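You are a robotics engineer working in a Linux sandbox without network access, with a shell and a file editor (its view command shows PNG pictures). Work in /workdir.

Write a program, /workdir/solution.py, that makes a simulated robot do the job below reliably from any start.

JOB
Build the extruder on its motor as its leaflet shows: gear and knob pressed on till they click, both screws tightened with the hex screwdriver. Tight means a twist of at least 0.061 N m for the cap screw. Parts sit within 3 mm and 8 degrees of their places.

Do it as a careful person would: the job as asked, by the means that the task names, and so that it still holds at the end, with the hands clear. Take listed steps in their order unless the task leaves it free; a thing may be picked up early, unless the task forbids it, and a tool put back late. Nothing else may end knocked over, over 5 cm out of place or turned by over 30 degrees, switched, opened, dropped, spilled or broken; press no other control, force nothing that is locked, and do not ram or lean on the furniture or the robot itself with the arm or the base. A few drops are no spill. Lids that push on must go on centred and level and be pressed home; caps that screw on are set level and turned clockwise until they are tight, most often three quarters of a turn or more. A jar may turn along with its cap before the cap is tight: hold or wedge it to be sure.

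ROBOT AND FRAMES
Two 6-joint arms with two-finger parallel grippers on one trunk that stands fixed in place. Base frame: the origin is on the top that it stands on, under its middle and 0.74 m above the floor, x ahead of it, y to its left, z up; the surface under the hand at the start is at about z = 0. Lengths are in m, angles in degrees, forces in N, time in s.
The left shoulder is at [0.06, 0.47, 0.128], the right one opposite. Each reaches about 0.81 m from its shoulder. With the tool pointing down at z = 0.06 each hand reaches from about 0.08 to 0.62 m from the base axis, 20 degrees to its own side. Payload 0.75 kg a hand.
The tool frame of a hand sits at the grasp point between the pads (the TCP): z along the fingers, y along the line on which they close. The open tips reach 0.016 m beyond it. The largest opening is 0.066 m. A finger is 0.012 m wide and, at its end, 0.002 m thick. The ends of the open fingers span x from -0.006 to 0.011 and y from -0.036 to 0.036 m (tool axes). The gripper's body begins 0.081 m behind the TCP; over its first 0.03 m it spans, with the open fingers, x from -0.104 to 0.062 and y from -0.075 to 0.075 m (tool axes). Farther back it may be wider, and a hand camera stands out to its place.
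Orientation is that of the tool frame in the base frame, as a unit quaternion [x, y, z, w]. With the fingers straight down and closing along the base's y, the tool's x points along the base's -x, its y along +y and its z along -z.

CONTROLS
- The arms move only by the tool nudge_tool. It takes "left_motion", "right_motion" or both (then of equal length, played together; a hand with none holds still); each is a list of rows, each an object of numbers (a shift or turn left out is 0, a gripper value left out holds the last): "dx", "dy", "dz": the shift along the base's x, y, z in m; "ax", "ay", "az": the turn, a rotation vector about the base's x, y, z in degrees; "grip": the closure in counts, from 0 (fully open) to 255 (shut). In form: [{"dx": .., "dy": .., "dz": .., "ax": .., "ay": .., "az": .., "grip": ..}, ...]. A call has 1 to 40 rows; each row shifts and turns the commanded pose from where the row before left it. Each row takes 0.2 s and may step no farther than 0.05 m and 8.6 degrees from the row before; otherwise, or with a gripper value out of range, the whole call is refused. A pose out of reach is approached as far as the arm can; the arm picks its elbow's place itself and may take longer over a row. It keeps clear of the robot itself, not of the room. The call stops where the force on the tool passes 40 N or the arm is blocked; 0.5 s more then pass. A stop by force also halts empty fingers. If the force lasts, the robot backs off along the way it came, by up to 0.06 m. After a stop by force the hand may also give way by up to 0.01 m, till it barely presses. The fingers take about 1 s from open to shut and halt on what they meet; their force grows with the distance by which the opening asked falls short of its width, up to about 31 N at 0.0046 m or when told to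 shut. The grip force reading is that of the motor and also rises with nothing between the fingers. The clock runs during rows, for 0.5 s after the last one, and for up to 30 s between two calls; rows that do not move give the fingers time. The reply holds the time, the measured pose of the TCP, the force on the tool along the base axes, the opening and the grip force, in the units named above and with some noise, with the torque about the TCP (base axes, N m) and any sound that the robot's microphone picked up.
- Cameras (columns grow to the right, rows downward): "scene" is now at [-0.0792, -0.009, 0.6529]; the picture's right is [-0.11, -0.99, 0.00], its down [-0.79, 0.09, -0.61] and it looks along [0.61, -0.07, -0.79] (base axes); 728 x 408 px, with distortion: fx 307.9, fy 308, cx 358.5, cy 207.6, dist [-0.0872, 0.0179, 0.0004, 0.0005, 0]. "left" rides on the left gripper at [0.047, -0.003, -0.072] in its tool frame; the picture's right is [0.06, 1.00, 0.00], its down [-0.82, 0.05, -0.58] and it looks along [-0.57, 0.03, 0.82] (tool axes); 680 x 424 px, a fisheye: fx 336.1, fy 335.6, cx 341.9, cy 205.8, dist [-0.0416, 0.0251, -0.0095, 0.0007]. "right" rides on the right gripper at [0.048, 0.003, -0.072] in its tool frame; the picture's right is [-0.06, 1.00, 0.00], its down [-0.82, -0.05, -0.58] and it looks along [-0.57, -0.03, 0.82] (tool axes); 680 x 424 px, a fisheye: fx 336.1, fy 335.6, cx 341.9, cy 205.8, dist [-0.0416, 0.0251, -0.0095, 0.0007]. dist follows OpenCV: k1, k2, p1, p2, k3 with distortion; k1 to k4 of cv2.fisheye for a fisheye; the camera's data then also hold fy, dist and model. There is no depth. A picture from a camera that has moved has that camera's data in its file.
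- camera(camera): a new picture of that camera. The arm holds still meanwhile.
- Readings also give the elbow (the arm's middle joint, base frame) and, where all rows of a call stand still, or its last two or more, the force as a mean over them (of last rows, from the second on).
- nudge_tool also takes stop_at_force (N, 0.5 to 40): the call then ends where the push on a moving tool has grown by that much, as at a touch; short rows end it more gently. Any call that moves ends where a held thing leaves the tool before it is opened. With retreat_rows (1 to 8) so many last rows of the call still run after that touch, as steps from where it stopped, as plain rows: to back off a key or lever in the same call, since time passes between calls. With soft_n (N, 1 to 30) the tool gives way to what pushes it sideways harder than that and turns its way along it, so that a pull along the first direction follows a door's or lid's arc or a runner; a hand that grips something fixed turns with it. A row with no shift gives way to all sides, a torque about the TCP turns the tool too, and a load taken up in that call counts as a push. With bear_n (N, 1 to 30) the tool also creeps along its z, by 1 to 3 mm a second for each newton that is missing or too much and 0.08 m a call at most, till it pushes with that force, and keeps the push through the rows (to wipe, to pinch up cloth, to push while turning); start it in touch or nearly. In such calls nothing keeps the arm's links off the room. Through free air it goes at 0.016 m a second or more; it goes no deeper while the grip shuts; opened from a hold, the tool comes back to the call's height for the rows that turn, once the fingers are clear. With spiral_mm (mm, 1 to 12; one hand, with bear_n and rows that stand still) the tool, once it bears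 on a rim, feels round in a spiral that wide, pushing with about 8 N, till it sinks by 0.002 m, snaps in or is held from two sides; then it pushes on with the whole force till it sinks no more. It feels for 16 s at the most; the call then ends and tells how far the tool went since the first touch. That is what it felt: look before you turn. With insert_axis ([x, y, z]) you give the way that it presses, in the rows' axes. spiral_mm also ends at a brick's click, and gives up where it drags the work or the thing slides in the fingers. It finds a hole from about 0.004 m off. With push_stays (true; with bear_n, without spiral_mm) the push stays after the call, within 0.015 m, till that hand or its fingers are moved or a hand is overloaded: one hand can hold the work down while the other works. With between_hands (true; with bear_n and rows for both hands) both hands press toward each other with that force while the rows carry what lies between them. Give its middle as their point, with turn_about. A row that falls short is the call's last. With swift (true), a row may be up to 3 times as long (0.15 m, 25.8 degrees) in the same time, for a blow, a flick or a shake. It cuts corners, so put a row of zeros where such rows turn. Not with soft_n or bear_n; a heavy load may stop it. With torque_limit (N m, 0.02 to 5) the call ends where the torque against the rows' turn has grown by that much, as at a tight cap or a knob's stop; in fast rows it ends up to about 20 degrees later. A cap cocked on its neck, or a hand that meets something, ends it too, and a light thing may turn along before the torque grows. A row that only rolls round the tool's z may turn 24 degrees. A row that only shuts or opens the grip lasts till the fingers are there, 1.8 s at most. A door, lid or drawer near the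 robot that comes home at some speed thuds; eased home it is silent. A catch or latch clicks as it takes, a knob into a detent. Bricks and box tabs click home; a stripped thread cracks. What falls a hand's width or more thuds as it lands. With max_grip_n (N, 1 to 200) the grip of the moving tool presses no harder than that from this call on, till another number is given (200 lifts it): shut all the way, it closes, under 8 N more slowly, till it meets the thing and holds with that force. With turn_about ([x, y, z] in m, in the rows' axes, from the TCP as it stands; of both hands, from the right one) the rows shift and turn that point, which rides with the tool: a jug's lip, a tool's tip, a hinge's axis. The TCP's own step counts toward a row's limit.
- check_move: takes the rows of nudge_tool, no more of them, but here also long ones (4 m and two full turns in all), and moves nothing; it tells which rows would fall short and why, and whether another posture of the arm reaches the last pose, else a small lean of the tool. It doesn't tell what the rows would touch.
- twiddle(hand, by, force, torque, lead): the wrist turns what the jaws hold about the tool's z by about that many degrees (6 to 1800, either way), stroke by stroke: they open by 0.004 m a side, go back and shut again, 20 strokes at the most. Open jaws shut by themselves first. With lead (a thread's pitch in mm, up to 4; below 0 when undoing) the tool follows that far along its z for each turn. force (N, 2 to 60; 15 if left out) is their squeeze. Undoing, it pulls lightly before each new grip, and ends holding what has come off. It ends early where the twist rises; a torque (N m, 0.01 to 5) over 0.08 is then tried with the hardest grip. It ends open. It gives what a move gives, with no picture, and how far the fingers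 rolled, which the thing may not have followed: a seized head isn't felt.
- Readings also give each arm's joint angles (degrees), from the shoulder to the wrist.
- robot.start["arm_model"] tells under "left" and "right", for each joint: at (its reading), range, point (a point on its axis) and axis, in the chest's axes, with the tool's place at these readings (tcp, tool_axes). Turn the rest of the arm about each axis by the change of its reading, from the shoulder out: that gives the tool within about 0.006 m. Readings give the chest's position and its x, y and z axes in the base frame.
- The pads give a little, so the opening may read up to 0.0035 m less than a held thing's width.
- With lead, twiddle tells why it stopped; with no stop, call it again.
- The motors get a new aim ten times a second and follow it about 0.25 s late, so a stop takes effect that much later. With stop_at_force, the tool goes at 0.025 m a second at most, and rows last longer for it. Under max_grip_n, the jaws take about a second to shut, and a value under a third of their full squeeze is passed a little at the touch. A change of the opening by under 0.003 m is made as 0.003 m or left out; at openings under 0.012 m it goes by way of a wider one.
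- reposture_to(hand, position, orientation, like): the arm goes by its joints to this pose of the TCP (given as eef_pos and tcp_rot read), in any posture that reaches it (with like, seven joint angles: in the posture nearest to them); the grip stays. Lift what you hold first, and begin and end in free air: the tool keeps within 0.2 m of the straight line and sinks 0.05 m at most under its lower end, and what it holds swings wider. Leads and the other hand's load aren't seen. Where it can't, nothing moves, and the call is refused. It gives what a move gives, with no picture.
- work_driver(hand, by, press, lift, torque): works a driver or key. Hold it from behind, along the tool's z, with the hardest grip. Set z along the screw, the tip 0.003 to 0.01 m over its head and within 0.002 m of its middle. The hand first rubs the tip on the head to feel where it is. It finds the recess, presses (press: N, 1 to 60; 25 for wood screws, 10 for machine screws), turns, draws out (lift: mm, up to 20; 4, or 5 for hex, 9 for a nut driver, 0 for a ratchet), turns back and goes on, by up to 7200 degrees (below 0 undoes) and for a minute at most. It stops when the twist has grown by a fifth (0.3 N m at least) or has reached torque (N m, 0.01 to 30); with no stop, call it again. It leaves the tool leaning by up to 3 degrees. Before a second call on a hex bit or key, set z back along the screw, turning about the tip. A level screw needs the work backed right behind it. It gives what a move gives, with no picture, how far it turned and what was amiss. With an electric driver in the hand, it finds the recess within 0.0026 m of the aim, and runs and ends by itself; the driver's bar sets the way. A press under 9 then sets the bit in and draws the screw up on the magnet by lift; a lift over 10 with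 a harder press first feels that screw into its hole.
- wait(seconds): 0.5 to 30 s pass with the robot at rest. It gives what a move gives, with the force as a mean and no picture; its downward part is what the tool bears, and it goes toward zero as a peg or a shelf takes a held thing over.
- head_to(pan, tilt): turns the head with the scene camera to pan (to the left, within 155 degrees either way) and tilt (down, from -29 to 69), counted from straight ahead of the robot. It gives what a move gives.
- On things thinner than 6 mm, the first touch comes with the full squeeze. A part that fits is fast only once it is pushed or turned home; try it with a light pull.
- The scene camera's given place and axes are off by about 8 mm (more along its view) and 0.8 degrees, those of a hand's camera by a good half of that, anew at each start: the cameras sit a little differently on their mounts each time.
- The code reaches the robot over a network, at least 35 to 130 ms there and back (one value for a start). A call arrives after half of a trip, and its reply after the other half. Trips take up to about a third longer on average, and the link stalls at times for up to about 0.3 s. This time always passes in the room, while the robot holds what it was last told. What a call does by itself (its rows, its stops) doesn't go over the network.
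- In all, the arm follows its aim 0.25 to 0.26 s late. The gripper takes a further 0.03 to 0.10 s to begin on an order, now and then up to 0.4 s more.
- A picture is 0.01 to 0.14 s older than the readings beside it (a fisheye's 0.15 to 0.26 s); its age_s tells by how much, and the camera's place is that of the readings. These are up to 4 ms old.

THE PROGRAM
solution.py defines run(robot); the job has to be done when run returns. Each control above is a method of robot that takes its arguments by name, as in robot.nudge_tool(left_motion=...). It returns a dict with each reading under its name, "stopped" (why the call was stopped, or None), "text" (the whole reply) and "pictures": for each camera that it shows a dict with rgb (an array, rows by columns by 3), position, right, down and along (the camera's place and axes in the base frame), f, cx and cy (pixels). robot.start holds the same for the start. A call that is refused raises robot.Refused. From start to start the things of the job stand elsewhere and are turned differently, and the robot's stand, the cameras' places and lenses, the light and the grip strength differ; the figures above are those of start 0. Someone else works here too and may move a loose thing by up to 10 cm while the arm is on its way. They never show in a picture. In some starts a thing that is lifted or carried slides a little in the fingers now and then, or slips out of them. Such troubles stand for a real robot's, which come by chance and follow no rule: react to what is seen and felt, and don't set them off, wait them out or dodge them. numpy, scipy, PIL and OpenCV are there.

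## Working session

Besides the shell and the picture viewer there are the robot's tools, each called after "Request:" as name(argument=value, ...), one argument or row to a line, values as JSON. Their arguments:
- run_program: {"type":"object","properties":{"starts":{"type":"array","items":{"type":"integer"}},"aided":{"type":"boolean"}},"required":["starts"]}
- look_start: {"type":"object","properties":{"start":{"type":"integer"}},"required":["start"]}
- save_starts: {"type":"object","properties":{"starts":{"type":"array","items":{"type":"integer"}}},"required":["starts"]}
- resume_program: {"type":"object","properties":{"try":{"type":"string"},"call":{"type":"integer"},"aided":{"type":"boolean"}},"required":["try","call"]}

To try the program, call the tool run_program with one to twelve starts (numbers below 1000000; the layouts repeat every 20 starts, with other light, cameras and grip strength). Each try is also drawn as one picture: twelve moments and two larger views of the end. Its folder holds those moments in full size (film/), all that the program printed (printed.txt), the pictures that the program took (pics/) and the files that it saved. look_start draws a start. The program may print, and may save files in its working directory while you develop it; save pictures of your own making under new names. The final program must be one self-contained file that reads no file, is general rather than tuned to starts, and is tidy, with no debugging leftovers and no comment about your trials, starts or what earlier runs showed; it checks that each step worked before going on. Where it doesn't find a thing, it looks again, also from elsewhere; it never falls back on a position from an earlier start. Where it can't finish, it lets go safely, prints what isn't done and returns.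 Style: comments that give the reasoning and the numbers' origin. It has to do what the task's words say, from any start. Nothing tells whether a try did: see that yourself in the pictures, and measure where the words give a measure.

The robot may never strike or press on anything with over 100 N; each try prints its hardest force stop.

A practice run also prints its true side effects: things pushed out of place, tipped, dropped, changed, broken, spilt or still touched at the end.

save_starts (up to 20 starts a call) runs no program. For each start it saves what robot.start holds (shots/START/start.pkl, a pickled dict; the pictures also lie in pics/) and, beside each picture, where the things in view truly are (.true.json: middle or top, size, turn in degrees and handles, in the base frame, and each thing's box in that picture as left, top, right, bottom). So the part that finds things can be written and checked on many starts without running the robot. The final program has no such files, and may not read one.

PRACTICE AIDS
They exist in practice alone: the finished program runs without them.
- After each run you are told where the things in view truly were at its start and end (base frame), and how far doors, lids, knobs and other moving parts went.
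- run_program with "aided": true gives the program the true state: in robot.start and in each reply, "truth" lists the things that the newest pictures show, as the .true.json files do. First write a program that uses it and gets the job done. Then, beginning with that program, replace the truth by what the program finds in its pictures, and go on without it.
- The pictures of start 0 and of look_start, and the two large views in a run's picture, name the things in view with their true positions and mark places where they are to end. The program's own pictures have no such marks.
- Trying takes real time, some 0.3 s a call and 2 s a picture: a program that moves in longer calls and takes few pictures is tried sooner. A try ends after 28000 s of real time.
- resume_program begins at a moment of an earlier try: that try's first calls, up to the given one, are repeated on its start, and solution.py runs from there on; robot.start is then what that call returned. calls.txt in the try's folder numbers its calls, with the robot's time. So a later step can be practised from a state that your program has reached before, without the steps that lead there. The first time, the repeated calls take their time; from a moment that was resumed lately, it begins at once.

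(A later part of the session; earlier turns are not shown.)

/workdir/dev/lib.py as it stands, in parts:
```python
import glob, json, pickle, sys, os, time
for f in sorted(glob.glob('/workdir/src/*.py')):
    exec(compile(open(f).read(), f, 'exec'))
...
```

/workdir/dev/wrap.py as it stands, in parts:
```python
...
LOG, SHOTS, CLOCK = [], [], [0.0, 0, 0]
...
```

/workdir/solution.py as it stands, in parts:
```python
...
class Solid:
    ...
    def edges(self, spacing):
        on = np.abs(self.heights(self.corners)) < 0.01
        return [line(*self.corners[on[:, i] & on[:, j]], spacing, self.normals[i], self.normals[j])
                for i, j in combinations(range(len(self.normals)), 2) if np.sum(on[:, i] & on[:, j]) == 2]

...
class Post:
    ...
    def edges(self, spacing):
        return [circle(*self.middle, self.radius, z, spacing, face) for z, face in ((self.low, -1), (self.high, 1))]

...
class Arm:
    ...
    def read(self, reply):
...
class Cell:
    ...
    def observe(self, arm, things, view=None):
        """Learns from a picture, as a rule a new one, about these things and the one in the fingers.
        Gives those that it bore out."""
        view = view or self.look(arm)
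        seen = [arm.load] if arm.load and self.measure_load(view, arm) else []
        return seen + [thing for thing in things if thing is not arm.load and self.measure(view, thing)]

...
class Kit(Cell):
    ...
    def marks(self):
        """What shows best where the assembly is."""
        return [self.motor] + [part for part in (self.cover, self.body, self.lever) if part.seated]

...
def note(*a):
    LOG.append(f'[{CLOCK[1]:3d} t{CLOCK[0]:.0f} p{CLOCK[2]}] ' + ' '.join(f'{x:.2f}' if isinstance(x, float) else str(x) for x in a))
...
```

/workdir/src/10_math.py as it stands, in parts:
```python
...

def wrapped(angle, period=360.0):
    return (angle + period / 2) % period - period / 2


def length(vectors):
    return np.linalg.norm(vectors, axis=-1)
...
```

```bash
cd /workdir; cat src/80_build.py; cat dev/wrap.py
```

```text
# ---------------------------------------------------------------------------------------------
# The job
# ---------------------------------------------------------------------------------------------

RECESS, PITCH, TRAVEL = 2.6, 0.68, 3.5      # how deep the bit sinks into a head, the thread's pitch, a screw's way down
# The wrist's stroke: five faces of the hexagon and its backlash, so that the bit fits again after turning back.
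FIRST_ROLL, LAST_ROLL = -145.0, 163.0
TIGHT = 0.14      # N m: the 0.061 asked for, the wrist's friction of 0.02, and a margin for the reading's noise
PUSH = 8.0        # N, to keep the bit in the recess


def head_of(screw):
    return moved(screw.at, (0, 0, 35))


class Builder(Handler):
    # Pressing and lining up

    def reach_for(self, point, yaws, width, depth=0.0):
        """Brings the best suited hand over that point. Gives the arm and its fingertips' pose in the motor's frame."""
        cost, arm, tips = cheapest((self.awkward(arm, raised(self.motor.at @ tips, 4), width) + (lean / 13) ** 2, arm, tips)
                                   for arm, yaw, lean in product(self.arms, yaws, (0, 12, -12, 24, -24))
                                   for tips in [hand_pose(point, yaw, lean) @ pose((0, 0, depth))])
        if cost == np.inf:
            raise Setback('neither hand can get at the motor')
        self.travel(arm, arm.tips, raised(self.motor.at @ tips, 45))
        return arm, tips

    def press(self, part):
        """Pushes on the part's top with the fingertips either side of the shaft, till it clicks."""
        arm, tips = self.reach_for((0, 0, part.seat[2, 3] + part.shape.corners[:, 2].max()), range(0, 360, 15), 11.5)
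        for force in (22, 26, 30):
            arm.open_to(OPEN)
            self.observe(arm, self.marks() + [part])
            note('before press', twist_of(part.local))
            arm.open_to(11.5)
            arm.settle(arm.tips, raised(self.motor.at @ tips, 22), 0.8)
            arm.heard.clear()
            self.lower(arm, arm.tips, (self.motor.at @ tips)[2, 3] + 1)
            arm.read(self.robot.nudge_tool(**{arm.hand + '_motion': [{}] * 8}, bear_n=force, insert_axis=[0, 0, -1]))
            note('pressed', force, twist_of(inverse(self.motor.at @ tips) @ arm.tips.at), arm.force, arm.heard)
            arm.back_off(45)
            self.jostle()
            if any(word in sound for sound in map(str, arm.heard) for word in ('snap', 'click')):
                part.put(part.base, part.seat, part.play)
                return
        raise Setback(f'the {part.name} does not click')

    def squeeze(self, parts, point, yaw, width, good):
        """Shuts the fingers on the parts, centred on where they belong, till they are seen to lie well."""
        arm, tips = self.reach_for(point, (yaw, yaw + 180), width + 30, 5)
        arm.open_to(min(width + 30, OPEN))
        for count in range(4):
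            seen = self.observe(arm, self.marks())
            note('squeeze?', [twist_of(p.local)[[0, 1, 5]] for p in parts], [p.name for p in seen])
            if count and good():
                return
            arm.move(arm.tips, raised(self.motor.at @ tips, 20))
            arm.settle(arm.tips, raised(self.motor.at @ tips, 17), 1.0)
            arm.move(arm.tips, self.motor.at @ tips, 4)
            arm.settle(arm.tips, self.motor.at @ tips, 0.45, 5)
            arm.open_to(width - 2.5)
            note('squeezed', arm.width, twist_of(inverse(self.motor.at @ tips) @ arm.tips.at))
            arm.open_to(min(width + 30, OPEN))
            arm.rise(45)
            for part in parts:
                part.put(part.base, part.seat, part.play)
        raise Setback(f'the {parts[-1].name} does not stay straight')

    def straighten_lever(self, within=2.2):
        good = lambda: abs(yaw_of(self.lever.local) - yaw_of(self.lever.seat)) < within
        if not good():
            self.squeeze([self.lever], moved(self.lever.seat, (0, 59, 10)), 90, 11.9, good)

    def square_up(self):
        """Body and cover are equally wide, so one squeeze across both lines up their screw holes, which
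        are 0.75 mm wider all round than the screws. Once a screw is in, it keeps them so."""
        holes, parts = np.array([(-HOLE, HOLE, 0), (-HOLE, -HOLE, 0)]), [self.body, self.cover]
        if not self.screws[0].seated or self.screws[1].parent is not self.holder:
            self.squeeze(parts, (-14, 0, WALL - 3), 0, 58.8, lambda: max(length((moved(part.local, holes) - holes)[:, :2]).max() for part in parts) < 0.8)

    # The screwdriver

    @staticmethod
    def axial(arm, height):
        """A hold across the driver's handle that has its shank on the wrist's axis."""
        return Hold(0.0, arm, hand_pose((0, 0, height), 90, 0) @ arm.tips.local, TIPS[2, 3], 23.7)

    def sideways(self, arm):
        """Holds low on the handle, with the camera on top, which leave the rest to a hand from above."""
        return [holding(arm, self.driver.pinches[0], 0, lean) for lean in self.driver.leans]

    def working(self, hold, screw):
        """The cost of working on the screw with this hold, and the driver's pose on it."""
        away = screw.at[:3, 3] - SHOULDERS[hold.arm.hand]
        at = upright(*head_of(screw), np.degrees(np.arctan2(away[1], away[0])) - yaw_of(hold.tips @ DOWN))
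        return strain(hold.arm.hand, at @ hold.tips @ inverse(TIPS)), at

    def hand_over(self, side, upper):
        """Passes the driver between these two holds, low over a free spot. The hand at the side comes
        first and stands still; the upper one does the lining up, and leaves first."""
        driver, down = self.driver, upper.arm.load is not None
        beside = cKDTree(moved(side.tips, hand_points(side.width + 14)))
        gap = lambda tips: min(beside.query(moved(raised(tips, z), hand_points(upper.width + 14)))[0].min() for z in (0, 10, 20))
        options = []
        for tips in [upper.tips] if down else sorted((turned @ upper.tips for turned in driver.turns()), key=gap)[-2:]:
            for spot, height, yaw in product(FREE_SPOTS, (20, 60, 100), range(0, 360, 20)):
                at = upright(*spot, height, yaw)
                # Each wrist keeps to its own side of the driver.
                if -(at @ side.tips)[1, 2] * np.sign(SHOULDERS[side.arm.hand][1]) > 0.5:
                    options.append((strain(side.arm.hand, at @ side.tips @ inverse(TIPS)) + strain(upper.arm.hand, at @ tips @ inverse(TIPS)), at, tips))
        cost, at, tips = cheapest((self.awkward(side.arm, at @ side.tips, OPEN, [driver]) + self.awkward(upper.arm, at @ tips, OPEN, [driver], 80), at, tips)
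                                  for _, at, tips in sorted(options, key=lambda option: option[0])[:200])
        if cost == np.inf:
            raise Setback('there is no room to pass the driver from hand to hand')
        note('MEET', cost, gap(tips), twist_of(at), yaw_of(at @ side.tips @ DOWN), yaw_of(at @ tips @ DOWN))
        self.travel(side.arm, side.arm.tips, at @ side.tips)
        side.arm.tool.loosen((1.5, 1.5, 1.5, 2, 2, 2))      # the arm wasn't measured in postures like this one
        if down:
            goal = lambda height: raised(side.arm.tips.at @ inverse(side.tips), height)
            side.arm.open_to(OPEN)
            self.travel(upper.arm, driver, goal(SIDE + 25), alone=False)
            for height in (45, 0, 0):
                self.observe(upper.arm, [])
                upper.arm.move(driver, goal(height + 5))
                upper.arm.settle(driver, goal(height), 1.2)
                if driver not in self.observe(side.arm, [driver]) and height == 0:
                    raise Setback('the driver is not between the fingers')
            self.grasp(driver, side)
            upper.arm.rise(70)
        else:
            self.observe(side.arm, [])
            self.take(driver, upper._replace(tips=tips))
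            upper.arm.rise(SIDE)
            upper.arm.grip.loosen((0, 0, 3, 0, 0, 0))      # from above, the handle's height is hard to judge
        self.park(upper.arm)

    def tip(self, arm):
        """The driver's tip in the frame of the tool, about whose z the wrist turns it."""
        return (inverse(arm.tool.at) @ self.driver.at)[:3, 3]

    def off_axis(self, arm):
        return length(self.tip(arm)[:2])

    def held_well(self, arm, within):
        """Whether the tip is so near the wrist's axis, and 12 mm of the pads are still on the handle's flats."""
        return self.off_axis(arm) < within and (inverse(self.driver.at) @ arm.tips.at)[2, 3] < 123

    def wield(self, screw):
        """Gets the driver straight into a hand that can work on the screw. If that hand can't reach
        the holder, the other one hands it over."""
        driver, arm = self.driver, self.carrier(self.driver)
        if arm and self.held_well(arm, 3) and self.working(self.present_hold(arm), screw)[0] < np.inf:
            return arm
        self.stow()
        self.find(driver)
        holds = [self.axial(arm, DEEP) for arm in self.arms]
        direct = self.taking(driver, [hold._replace(cost=self.working(hold, screw)[0]) for hold in holds], driver.at)
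        note('WIELD', direct.cost, direct.arm.hand)
        if direct.cost < np.inf:
            return self.take(driver, direct)
        cost, upper = cheapest((self.working(hold, screw)[0], hold) for hold in (self.axial(arm, SHALLOW) for arm in self.arms))
        if cost == np.inf:
            raise Unfinished('the screw is out of reach for the driver')
        helper = next(arm for arm in self.arms if arm is not upper.arm)
        self.take(driver, self.taking(driver, self.sideways(helper), driver.at))
        self.hand_over(self.present_hold(helper), upper)
        return upper.arm

    def stow(self):
        """Stands the driver in its holder again."""
        arm = self.carrier(self.driver)
        if not arm and self.driver.parent is not self.holder:
            arm = self.fetch(self.driver)
        if arm and self.putting(self.driver, self.present_hold(arm))[0] == np.inf:
            helper = next(other for other in self.arms if other is not arm)
            side = self.taking(self.driver, self.sideways(helper), self.holder.at @ self.driver.seat)
            self.hand_over(side, self.present_hold(arm))
            arm = helper
        if arm:
            self.insert(arm)

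    def tighten(self, screw):
        """Drives the screw stroke by stroke: the wrist turns back with the bit clear of the head, sets it
        in and turns it as far as it can. So the bit can be lined up by sight for each stroke."""
        arm, aim, misses = self.wield(screw), np.zeros(3), 0
        self.travel(arm, self.driver, raised(self.working(self.present_hold(arm), screw)[1], 30))
        self.watch_driver(arm, screw)
        datum = self.touch_cover(arm, screw)
        for _ in range(40):
            arm.poise(self.tip(arm), head_of(screw), (15, 11, 8))
            view = self.watch_driver(arm, screw)
            if abs(self.reckoned(arm) - datum - self.driver.at[2, 3]) > 3.5:
                raise Setback('the driver is not at the height that it was felt to be')
            self.learn_height(self.driver, self.reckoned(arm) - datum, 0.2)
            self.sight_tip(view, arm, screw)
            # After a miss the next tries spread out evenly round the aim, like a sunflower's seeds.
            self.land(arm, head_of(screw) + aim + turn((0, 0, 137.5 * misses))[0] * 0.6 * np.sqrt(misses))
            found, tight = self.drive(arm, screw)
            misses, aim = (misses + 1, aim) if found is None else (0, aim + 0.4 * (found - aim) * (1, 1, 0))
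            note('stroke', _, 'miss', misses, 'axis', self.off_axis(arm), 'aim', aim[:2], 'z', screw.local[2, 3] - THREAD)
            arm.poise(self.tip(arm) * (0, 0, 1), head_of(screw), (3, 8, 15))
            if tight:
                return arm.rise(25)
            if misses in (4, 8):
                datum = self.touch_cover(arm, screw)
            elif misses == 12:
                self.stow()      # to be taken afresh
                raise Setback('the bit does not find the recess')
            else:
                self.turn_back(arm)
        raise Setback('the screw does not get tight')

    def watch_driver(self, arm, screw):
        """Measures driver and screw, and gives the picture. The driver pivots between the pads under
        a newton or two at its tip."""
        arm.grip.loosen((0.2, 0.03, 0.2, 0.1, 1.0, 0.1))
        view = self.look(arm)
        if self.driver not in self.observe(arm, self.marks() + [screw], view) or not self.held_well(arm, 5):
            arm.rise(30)
            self.stow()
            raise Setback('the driver has shifted too far in the fingers')
        return view

    def sight_tip(self, view, arm, screw):
        """The handle's edges tell little of how the driver has pivoted. Its bright tip does, where the
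        dark head is right behind it: the tip's rim lies where the brightness falls most."""
        at = inverse(view.camera.at) @ self.driver.at
        sight, shifts = unit(inverse(at)[:3, 3]), np.arange(-3, 3.05, 0.1)
        out = unit(sight * (1, 1, 0))
        rim = np.array([turn((0, 0, angle)) @ out for angle in range(-50, 51, 25)])
        inside, outside = (view.colours(view.project(moved(at, np.outer(shifts, out)[:, None] + radius * rim))).mean((1, 2)) for radius in (1.1, 2.7))
        best = np.argmax(inside - outside)
        astray = length(np.cross(moved(inverse(self.driver.at), head_of(screw)), sight))
        note('  tip', shifts[best], inside[best] / outside[best], 'astray', astray, 'hover', self.bit_from(screw)[2])
        if inside[best] > 1.4 * outside[best] and astray < 3.4:
            across = np.r_[unit(out - (out @ sight) * sight), 0, 0, 0] / 0.15
            arm.grip.loosen((0, 0, 0, 0, 1.0, 0))
            self.world.learn(self.driver, view.camera, Fit(at @ pose(shifts[best] * out), information=np.outer(across, across)), 0.0)

    @staticmethod
    def reckoned(arm):
        """The bit's height, but for a constant. The joints tell it far better than the camera, which
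        looks down along the driver."""
        return tool_at(arm.hand, arm.joints)[2, 3] + arm.slid

    @staticmethod
    def turn_back(arm):
        arm.anchor()
        arm.roll(FIRST_ROLL - arm.command[5])

    def land(self, arm, point):
        """Sets the bit on the point and leans on it. The joints come to rest some 0.7 mm astray by chance,
        so it may take a few tries."""
        for count in range(8):
            miss = arm.poise(self.tip(arm), point, (7, 7, 4, 2, 0))
            if length((self.driver.at[:3, 3] - point)[:2]) < 0.6 + 0.1 * count:
                break
            arm.lead = arm.lead + 0.25 * miss
        note('  landed', count + 1, self.driver.at[:3, 3] - point, 'lead', arm.lead)
        arm.poise(self.tip(arm), point - (0, 0, RECESS), (0, 0), PUSH)

    def touch_cover(self, arm, screw):
        """Sets the bit on the cover beside the screw. Gives by how much its height is reckoned too high."""
        spot = moved(self.motor.at, (-HOLE, 0.5 * screw.seat[1, 3], LID))
        arm.poise(self.tip(arm), spot, (30,))
        self.turn_back(arm)
        self.watch_driver(arm, screw)
        arm.poise(self.tip(arm), spot, (25, 19, 13))
        self.land(arm, spot)
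        arm.rest(0.5)
        datum = self.reckoned(arm) - LID
        note('  touched', self.driver.at[:3, 3] - spot, arm.force)
        arm.grip.loosen((0, 0, 3, 0, 0, 0))
        self.learn_height(self.driver, LID, 0.2)
        arm.poise(self.tip(arm), spot, (3, 12, 24))
        return datum

    def bit_from(self, screw):
        return self.driver.at[:3, 3] - head_of(screw)

    def feel_for_recess(self, arm, screw):
        """Turns the bit on the head, by a face of the hexagon and a half at the most, till it has dropped
        in. If it drops much deeper than the recess is, it has gone over the head's edge."""
        for _ in range(6):
            off = self.bit_from(screw)
            note('  feel', off, arm.torque, arm.force[2])
            if length(off[:2]) > 3.2 or off[2] < -RECESS - 1.8:
                return False
            if off[2] < -0.55 * RECESS:
                return True
            arm.roll(18, 9.1, torque_limit=0.08)
        return False

    def drive(self, arm, screw):
        """One stroke, from the bit's landing on the head to the end of the wrist's range. Gives where
        the bit dropped in, or None if it didn't, and whether the screw is tight."""
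        start, found, tight = arm.joints[5], np.zeros(3), False
        try:
            if not self.feel_for_recess(arm, screw):
                return None, False
            start, found = arm.joints[5], self.bit_from(screw)
            # With the wrist's axis over the screw, a driver that has turned between the pads comes straight again.
            arm.poise(self.tip(arm) * (0, 0, 1), head_of(screw) - (0, 0, RECESS), push=PUSH)
            arm.roll(LAST_ROLL - arm.command[5], 12, torque_limit=0.06)
        except Setback as stop:
            if 'torque' not in str(stop):
                raise
            # The twist grows by 0.0065 N m a degree once the head is down.
            while not tight and arm.command[5] < LAST_ROLL:
                arm.roll(5, 2.6)
                tight = arm.torque > TIGHT - 0.03 and arm.mean_torque() > TIGHT
                note('  twist', arm.joints[5], arm.torque, tight, self.bit_from(screw))
            # It would hold the bit fast in the recess.
            arm.roll(-4)
        # How far down the screw is now, by the bit's height and by how far it was turned.
        felt, counted = THREAD - screw.local[2, 3] + np.array([-self.bit_from(screw)[2] - RECESS, PITCH * (arm.joints[5] - start) / 360])
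        note('  sunk', felt, counted)
        screw.put(self.motor, raised(screw.seat, -np.clip((felt + counted) / 2, 0, TRAVEL + 0.5)), (0.15, 0.15, 0.4, 0.2, 0.2, 0))
        if tight and max(felt, counted) < TRAVEL / 2:
            raise Setback('the screw binds before its head is down')
        return found, tight

    # The whole

    def steps(self):
        """In the leaflet's order. What goes in after the lever only fits if the lever lies straight."""
        put = lambda part, prepare=None: (f'put in the {part.name}', partial(self.install, part, prepare))
        press = lambda part: (f'press the {part.name} on', partial(self.press, part))
        straight = self.straighten_lever
        return [('find the motor', self.survey), put(self.body), put(self.bush), put(self.lever), put(self.spring, straight),
                put(self.gear, straight), press(self.gear), put(self.bearing, straight), put(self.cover, straight),
                *(put(screw, self.square_up) for screw in self.screws),
                *(('tighten a screw', partial(self.tighten, screw)) for screw in self.screws),
                ('put the driver back', self.stow), put(self.knob), press(self.knob), ('straighten the lever', partial(straight, 4.5))]

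    def recover(self):
        """Gets the hands up and clear, the higher one first."""
        for arm in sorted(self.arms, key=lambda arm: -arm.chain.at[2, 3]):
            if arm.tips.at[2, 3] < 240:
                arm.rise(60)

    def attempt(self, name, step):
        for count in range(12):
            try:
                if count:
                    self.recover()
                return step()
            except (Setback, self.robot.Refused) as setback:
                print(f'Trying again to {name}: {setback}')
                note('SETBACK', name, setback)
        raise Unfinished(f'could not {name}')

    def withdraw(self):
        """Puts down what the hands hold, and parks them."""
        for arm in self.arms:
            for step in [self.stow] * (arm.load is self.driver) + [partial(self.set_down, arm)]:
                with suppress(Unfinished):
                    self.attempt('let go', lambda: arm.load and step())
        for arm in self.arms:
            with suppress(Unfinished):
                self.attempt('park', partial(self.park, arm))


def run(robot):
    builder = Builder(robot)
    steps = builder.steps()
    try:
        while steps:
            builder.attempt(*steps[0])
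            steps.pop(0)
        print('The extruder is built.')
    except Unfinished as reason:
        print(f'Giving up: {reason}. Not done: {", ".join(name for name, _ in steps)}.')
    builder.withdraw()


# ---- development wrapper ----
import pickle, sys, time, traceback
np.set_printoptions(precision=2, suppress=True, linewidth=200)
LOG, SHOTS, CLOCK = [], [], [0.0, 0, 0]
def note(*a):
    LOG.append(f'[{CLOCK[1]:3d} t{CLOCK[0]:.0f} p{CLOCK[2]}] ' + ' '.join(f'{x:.2f}' if isinstance(x, float) else str(x) for x in a))
class Rec:
    def __init__(s, robot): s.r, s.log = robot, []; s.start = robot.start; s.Refused = robot.Refused; s.truth = robot.start.get('truth')
    def __getstate__(s): return {}
    def __getattr__(s, n):
        if n.startswith('__'): raise AttributeError(n)
        def f(**kw):
            CLOCK[1] += 1; r = getattr(s.r, n)(**kw); CLOCK[0] = r.get('time', CLOCK[0]); CLOCK[2] += n == 'camera'
            s.log.append((n, kw, {k: v for k, v in r.items() if k != 'pictures'}))
            if r.get('truth'): s.truth = r['truth']
            extra = [l for l in r.get('text', '').split('\n') if not l.startswith(('stops so far', 'time', 'left', 'right', 'chest', 'head')) and l]
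            if n != 'camera' and (extra or r.get('stopped')): note('  !', n, r.get('stopped'), '|', ' / '.join(extra)[:500])
            return r
        return f
_search = Cell.search
def search(self, view, thing, paint=None, screens=(), *more):
    before = inverse(view.camera.at) @ thing.at
    t = time.process_time(); fit = _search(self, view, thing, paint, screens, *more)
    d = pose(rotation=thing.at[:3, :3]); off = twist_of(d @ inverse(before) @ fit.at @ inverse(d))
    note('   see', thing.name, fit.score, fit.count, 'm', float(fit.match), off, f'{time.process_time() - t:.1f}s')
    free = np.packbits(view.free)
    if SHOTS and np.array_equal(SHOTS[-1]['free'], free): free = SHOTS[-1]['free']
    SHOTS.append(dict(pic=CLOCK[2], name=thing.name, fit=fit.at, score=fit.score, count=fit.count, before=before, camera=view.camera.at,
                      free=free, all={t.name: inverse(view.camera.at) @ t.at for t in self.things if t.known}, scene=not view.fisheye,
                      tips=[inverse(view.camera.at) @ at for _, at in screens], held=[a.load.name for a in self.arms if a.load]))
    return fit
Cell.search = search
CHECKS, STEP = {}, [0]
def checkpoint(cell, name):
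    fr = cell.world.frames; ix = lambda f: None if f is None else fr.index(f)
    keep = ('local', 'joints', 'known', 'seated', 'upset')
    CHECKS[name] = pickle.dumps(dict(call=CLOCK[1], step=STEP[0], cov=cell.world.cov, frames=[(ix(f.parent), {k: v for k, v in f.__dict__.items() if k in keep}) for f in fr],
        arms=[({k: getattr(a, k) for k in ('joints', 'width', 'force', 'command', 'lead', 'way', 'moves', 'held', 'slid')}, ix(a.load)) for a in cell.arms],
        obstacles=None if cell.distances is None else np.packbits(cell.distances < 0),
        start={k: v if k != 'pictures' else {c: dict(p, rgb=np.zeros((8, 8, 3), np.uint8)) for c, p in v.items()} for k, v in cell.robot.start.items() if k != 'truth'}))
    note('CHECKPOINT', name)
def restore(robot):
    import base64, zlib
    st = pickle.loads(zlib.decompress(base64.b64decode(STATE))); robot.start = st['start']; CLOCK[1] = st['call']; STEP[0] = st['step']
    cell = Builder(robot); fr = cell.world.frames; cell.world.cov = st['cov']
    for f, (p, d) in zip(fr, st['frames']): f.parent = None if p is None else fr[p]; f.__dict__.update(d)
    for a, (d, l) in zip(cell.arms, st['arms']): a.__dict__.update(d); a.load = None if l is None else fr[l]
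    if st['obstacles'] is not None:
        m = np.unpackbits(st['obstacles'])[:CELLS[..., 0].size * len(LEVELS)].reshape(*CELLS.shape[:2], -1)
        sp = lambda mask: CELL * cv2.distanceTransform(np.uint8(mask), cv2.DIST_L2, 5)
        cell.distances = np.stack([sp(m[..., i] == 0) - sp(m[..., i] > 0) for i in range(len(LEVELS))], -1)
    return cell
STATE, LAST, HOOK, PRE = None, 99, None, None
def run(robot):
    robot = Rec(robot); t0 = time.process_time()
    try:
        builder = restore(robot) if STATE and robot.start['time'] > 1 else Builder(robot)
        steps = builder.steps()
        if PRE and CLOCK[1]: PRE(builder)
        if HOOK: return HOOK(builder)
        try:
            while STEP[0] < min(len(steps), LAST + 1):
                checkpoint(builder, str(STEP[0])); note('STEP', STEP[0], steps[STEP[0]][0])
                builder.attempt(*steps[STEP[0]]); STEP[0] += 1
            print('Built.')
        except Unfinished as reason:
            print(f'Giving up at step {STEP[0]}: {reason}.'); note('UNFINISHED', reason)
        builder.withdraw()
    except Exception:
        note(traceback.format_exc()); print(traceback.format_exc()[-700:])
    finally:
        print(f'sim {CLOCK[0]:.0f} s, {CLOCK[1]} calls, {CLOCK[2]} pictures, cpu {time.process_time() - t0:.0f} s')
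        open('log.txt', 'w').write('\n'.join(LOG) + '\n'); pickle.dump((robot.log, SHOTS), open('log.pkl', 'wb')); pickle.dump(CHECKS, open('checks.pkl', 'wb'))
```

```bash
cd /workdir; cat > src/00_doc.py <<'EOF'
"""Builds the filament extruder on its motor as the leaflet shows: body, bush, lever, spring, gear
(pressed till it clicks), bearing, cover, two screws (tightened with the hex screwdriver) and knob
(pressed till it clicks).

The arms' readings are several millimetres and degrees off, while the parts fit within one. So
nothing is done by the readings alone: the head's picture only tells where to look, and the hands'
cameras then fit models of the things to their edges. One Kalman filter takes in all those fits, and
so learns where the things are, how the part lies in the fingers, and how the joints err. Each step
checks its result by sight, feel or sound, and is tried again from the state that it finds.
"""
EOF
cat > dev/final.py <<'EOF'
import glob, re, ast, collections
src = ''.join(open(f).read() for f in sorted(glob.glob('/workdir/src/*.py')))
src = ''.join(l for l in src.splitlines(True) if not re.match(r'\s*note\(', l))
src = src.replace('            seen = self.observe(arm, self.marks())\n            if count and good', '            self.observe(arm, self.marks())\n            if count and good')
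assert 'note(' not in src
open('/workdir/solution.py', 'w').write(src)
tree = ast.parse(src); exec(src, {})
loads = collections.Counter(n.id for n in ast.walk(tree) if isinstance(n, ast.Name) and isinstance(n.ctx, ast.Load))
attrs = collections.Counter(n.attr for n in ast.walk(tree) if isinstance(n, ast.Attribute) and isinstance(n.ctx, ast.Load))
for n in ast.walk(tree):
    if isinstance(n, (ast.FunctionDef, ast.ClassDef)) and not n.name.startswith('__') and n.name != 'run' and not loads[n.name] + attrs[n.name]: print('unused def', n.name)
    if isinstance(n, (ast.Import, ast.ImportFrom)):
        for a in n.names:
            if not loads[a.asname or a.name]: print('unused import', a.name)
    if isinstance(n, ast.Attribute) and isinstance(n.ctx, ast.Store) and not attrs[n.attr]: print('unused attr', n.attr)
    if isinstance(n, ast.FunctionDef):
        l = {m.id for m in ast.walk(n) if isinstance(m, ast.Name) and isinstance(m.ctx, ast.Load)}
        s = {m.id for m in ast.walk(n) if isinstance(m, ast.Name) and isinstance(m.ctx, ast.Store)} | {a.arg for a in n.args.args}
        if s - l - {'_', 'self'}: print('unused in', n.name, s - l - {'_', 'self'})
for n in tree.body:
    if isinstance(n, ast.Assign):
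        for m in ast.walk(n):
            if isinstance(m, ast.Name) and isinstance(m.ctx, ast.Store) and not loads[m.id]: print('unused const', m.id)
print(len(src.splitlines()), 'lines, longest', max(map(len, src.splitlines())))
EOF
python3 dev/final.py; head -30 solution.py; grep -n -i -E "trial|earlier|start [0-9]|run [0-9]|debug|todo" solution.py
```

```text
unused def wrapped
unused in sides {'spacing', 'eye'}
2270 lines, longest 165
"""Builds the filament extruder on its motor as the leaflet shows: body, bush, lever, spring, gear
(pressed till it clicks), bearing, cover, two screws (tightened with the hex screwdriver) and knob
(pressed till it clicks).

The arms' readings are several millimetres and degrees off, while the parts fit within one. So
nothing is done by the readings alone: the head's picture only tells where to look, and the hands'
cameras then fit models of the things to their edges. One Kalman filter takes in all those fits, and
so learns where the things are, how the part lies in the fingers, and how the joints err. Each step
checks its result by sight, feel or sound, and is tried again from the state that it finds.
"""
from collections import namedtuple
from contextlib import suppress
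from copy import copy
from functools import partial
from itertools import chain, combinations, product

import cv2
import numpy as np
from scipy import ndimage
from scipy.spatial import ConvexHull, cKDTree
from scipy.spatial.transform import Rotation

# Lengths are in mm and angles in degrees throughout; only the calls to the robot use metres.
# A pose is a 4 x 4 matrix that takes points from a thing's own frame into its parent's.


class Setback(Exception):
    """A step went wrong in a way that another try may mend."""
```

```bash
cd /workdir; python3 - <<'EOF'
s = open('src/10_math.py').read()
a = "def wrapped(angle, period=360.0):\n    return (angle + period / 2) % period - period / 2\n\n\n"
assert a in s
open('src/10_math.py', 'w').write('\n' + s.replace(a, ''))
w = open('dev/wrap.py').read()
open('dev/wrap.py', 'w').write(w.replace("LOG, SHOTS", a.strip() + "\nLOG, SHOTS", 1))
EOF
python3 dev/final.py; cp solution.py dev/final_041.py
```

```text
unused in sides {'spacing', 'eye'}
2267 lines, longest 165
```

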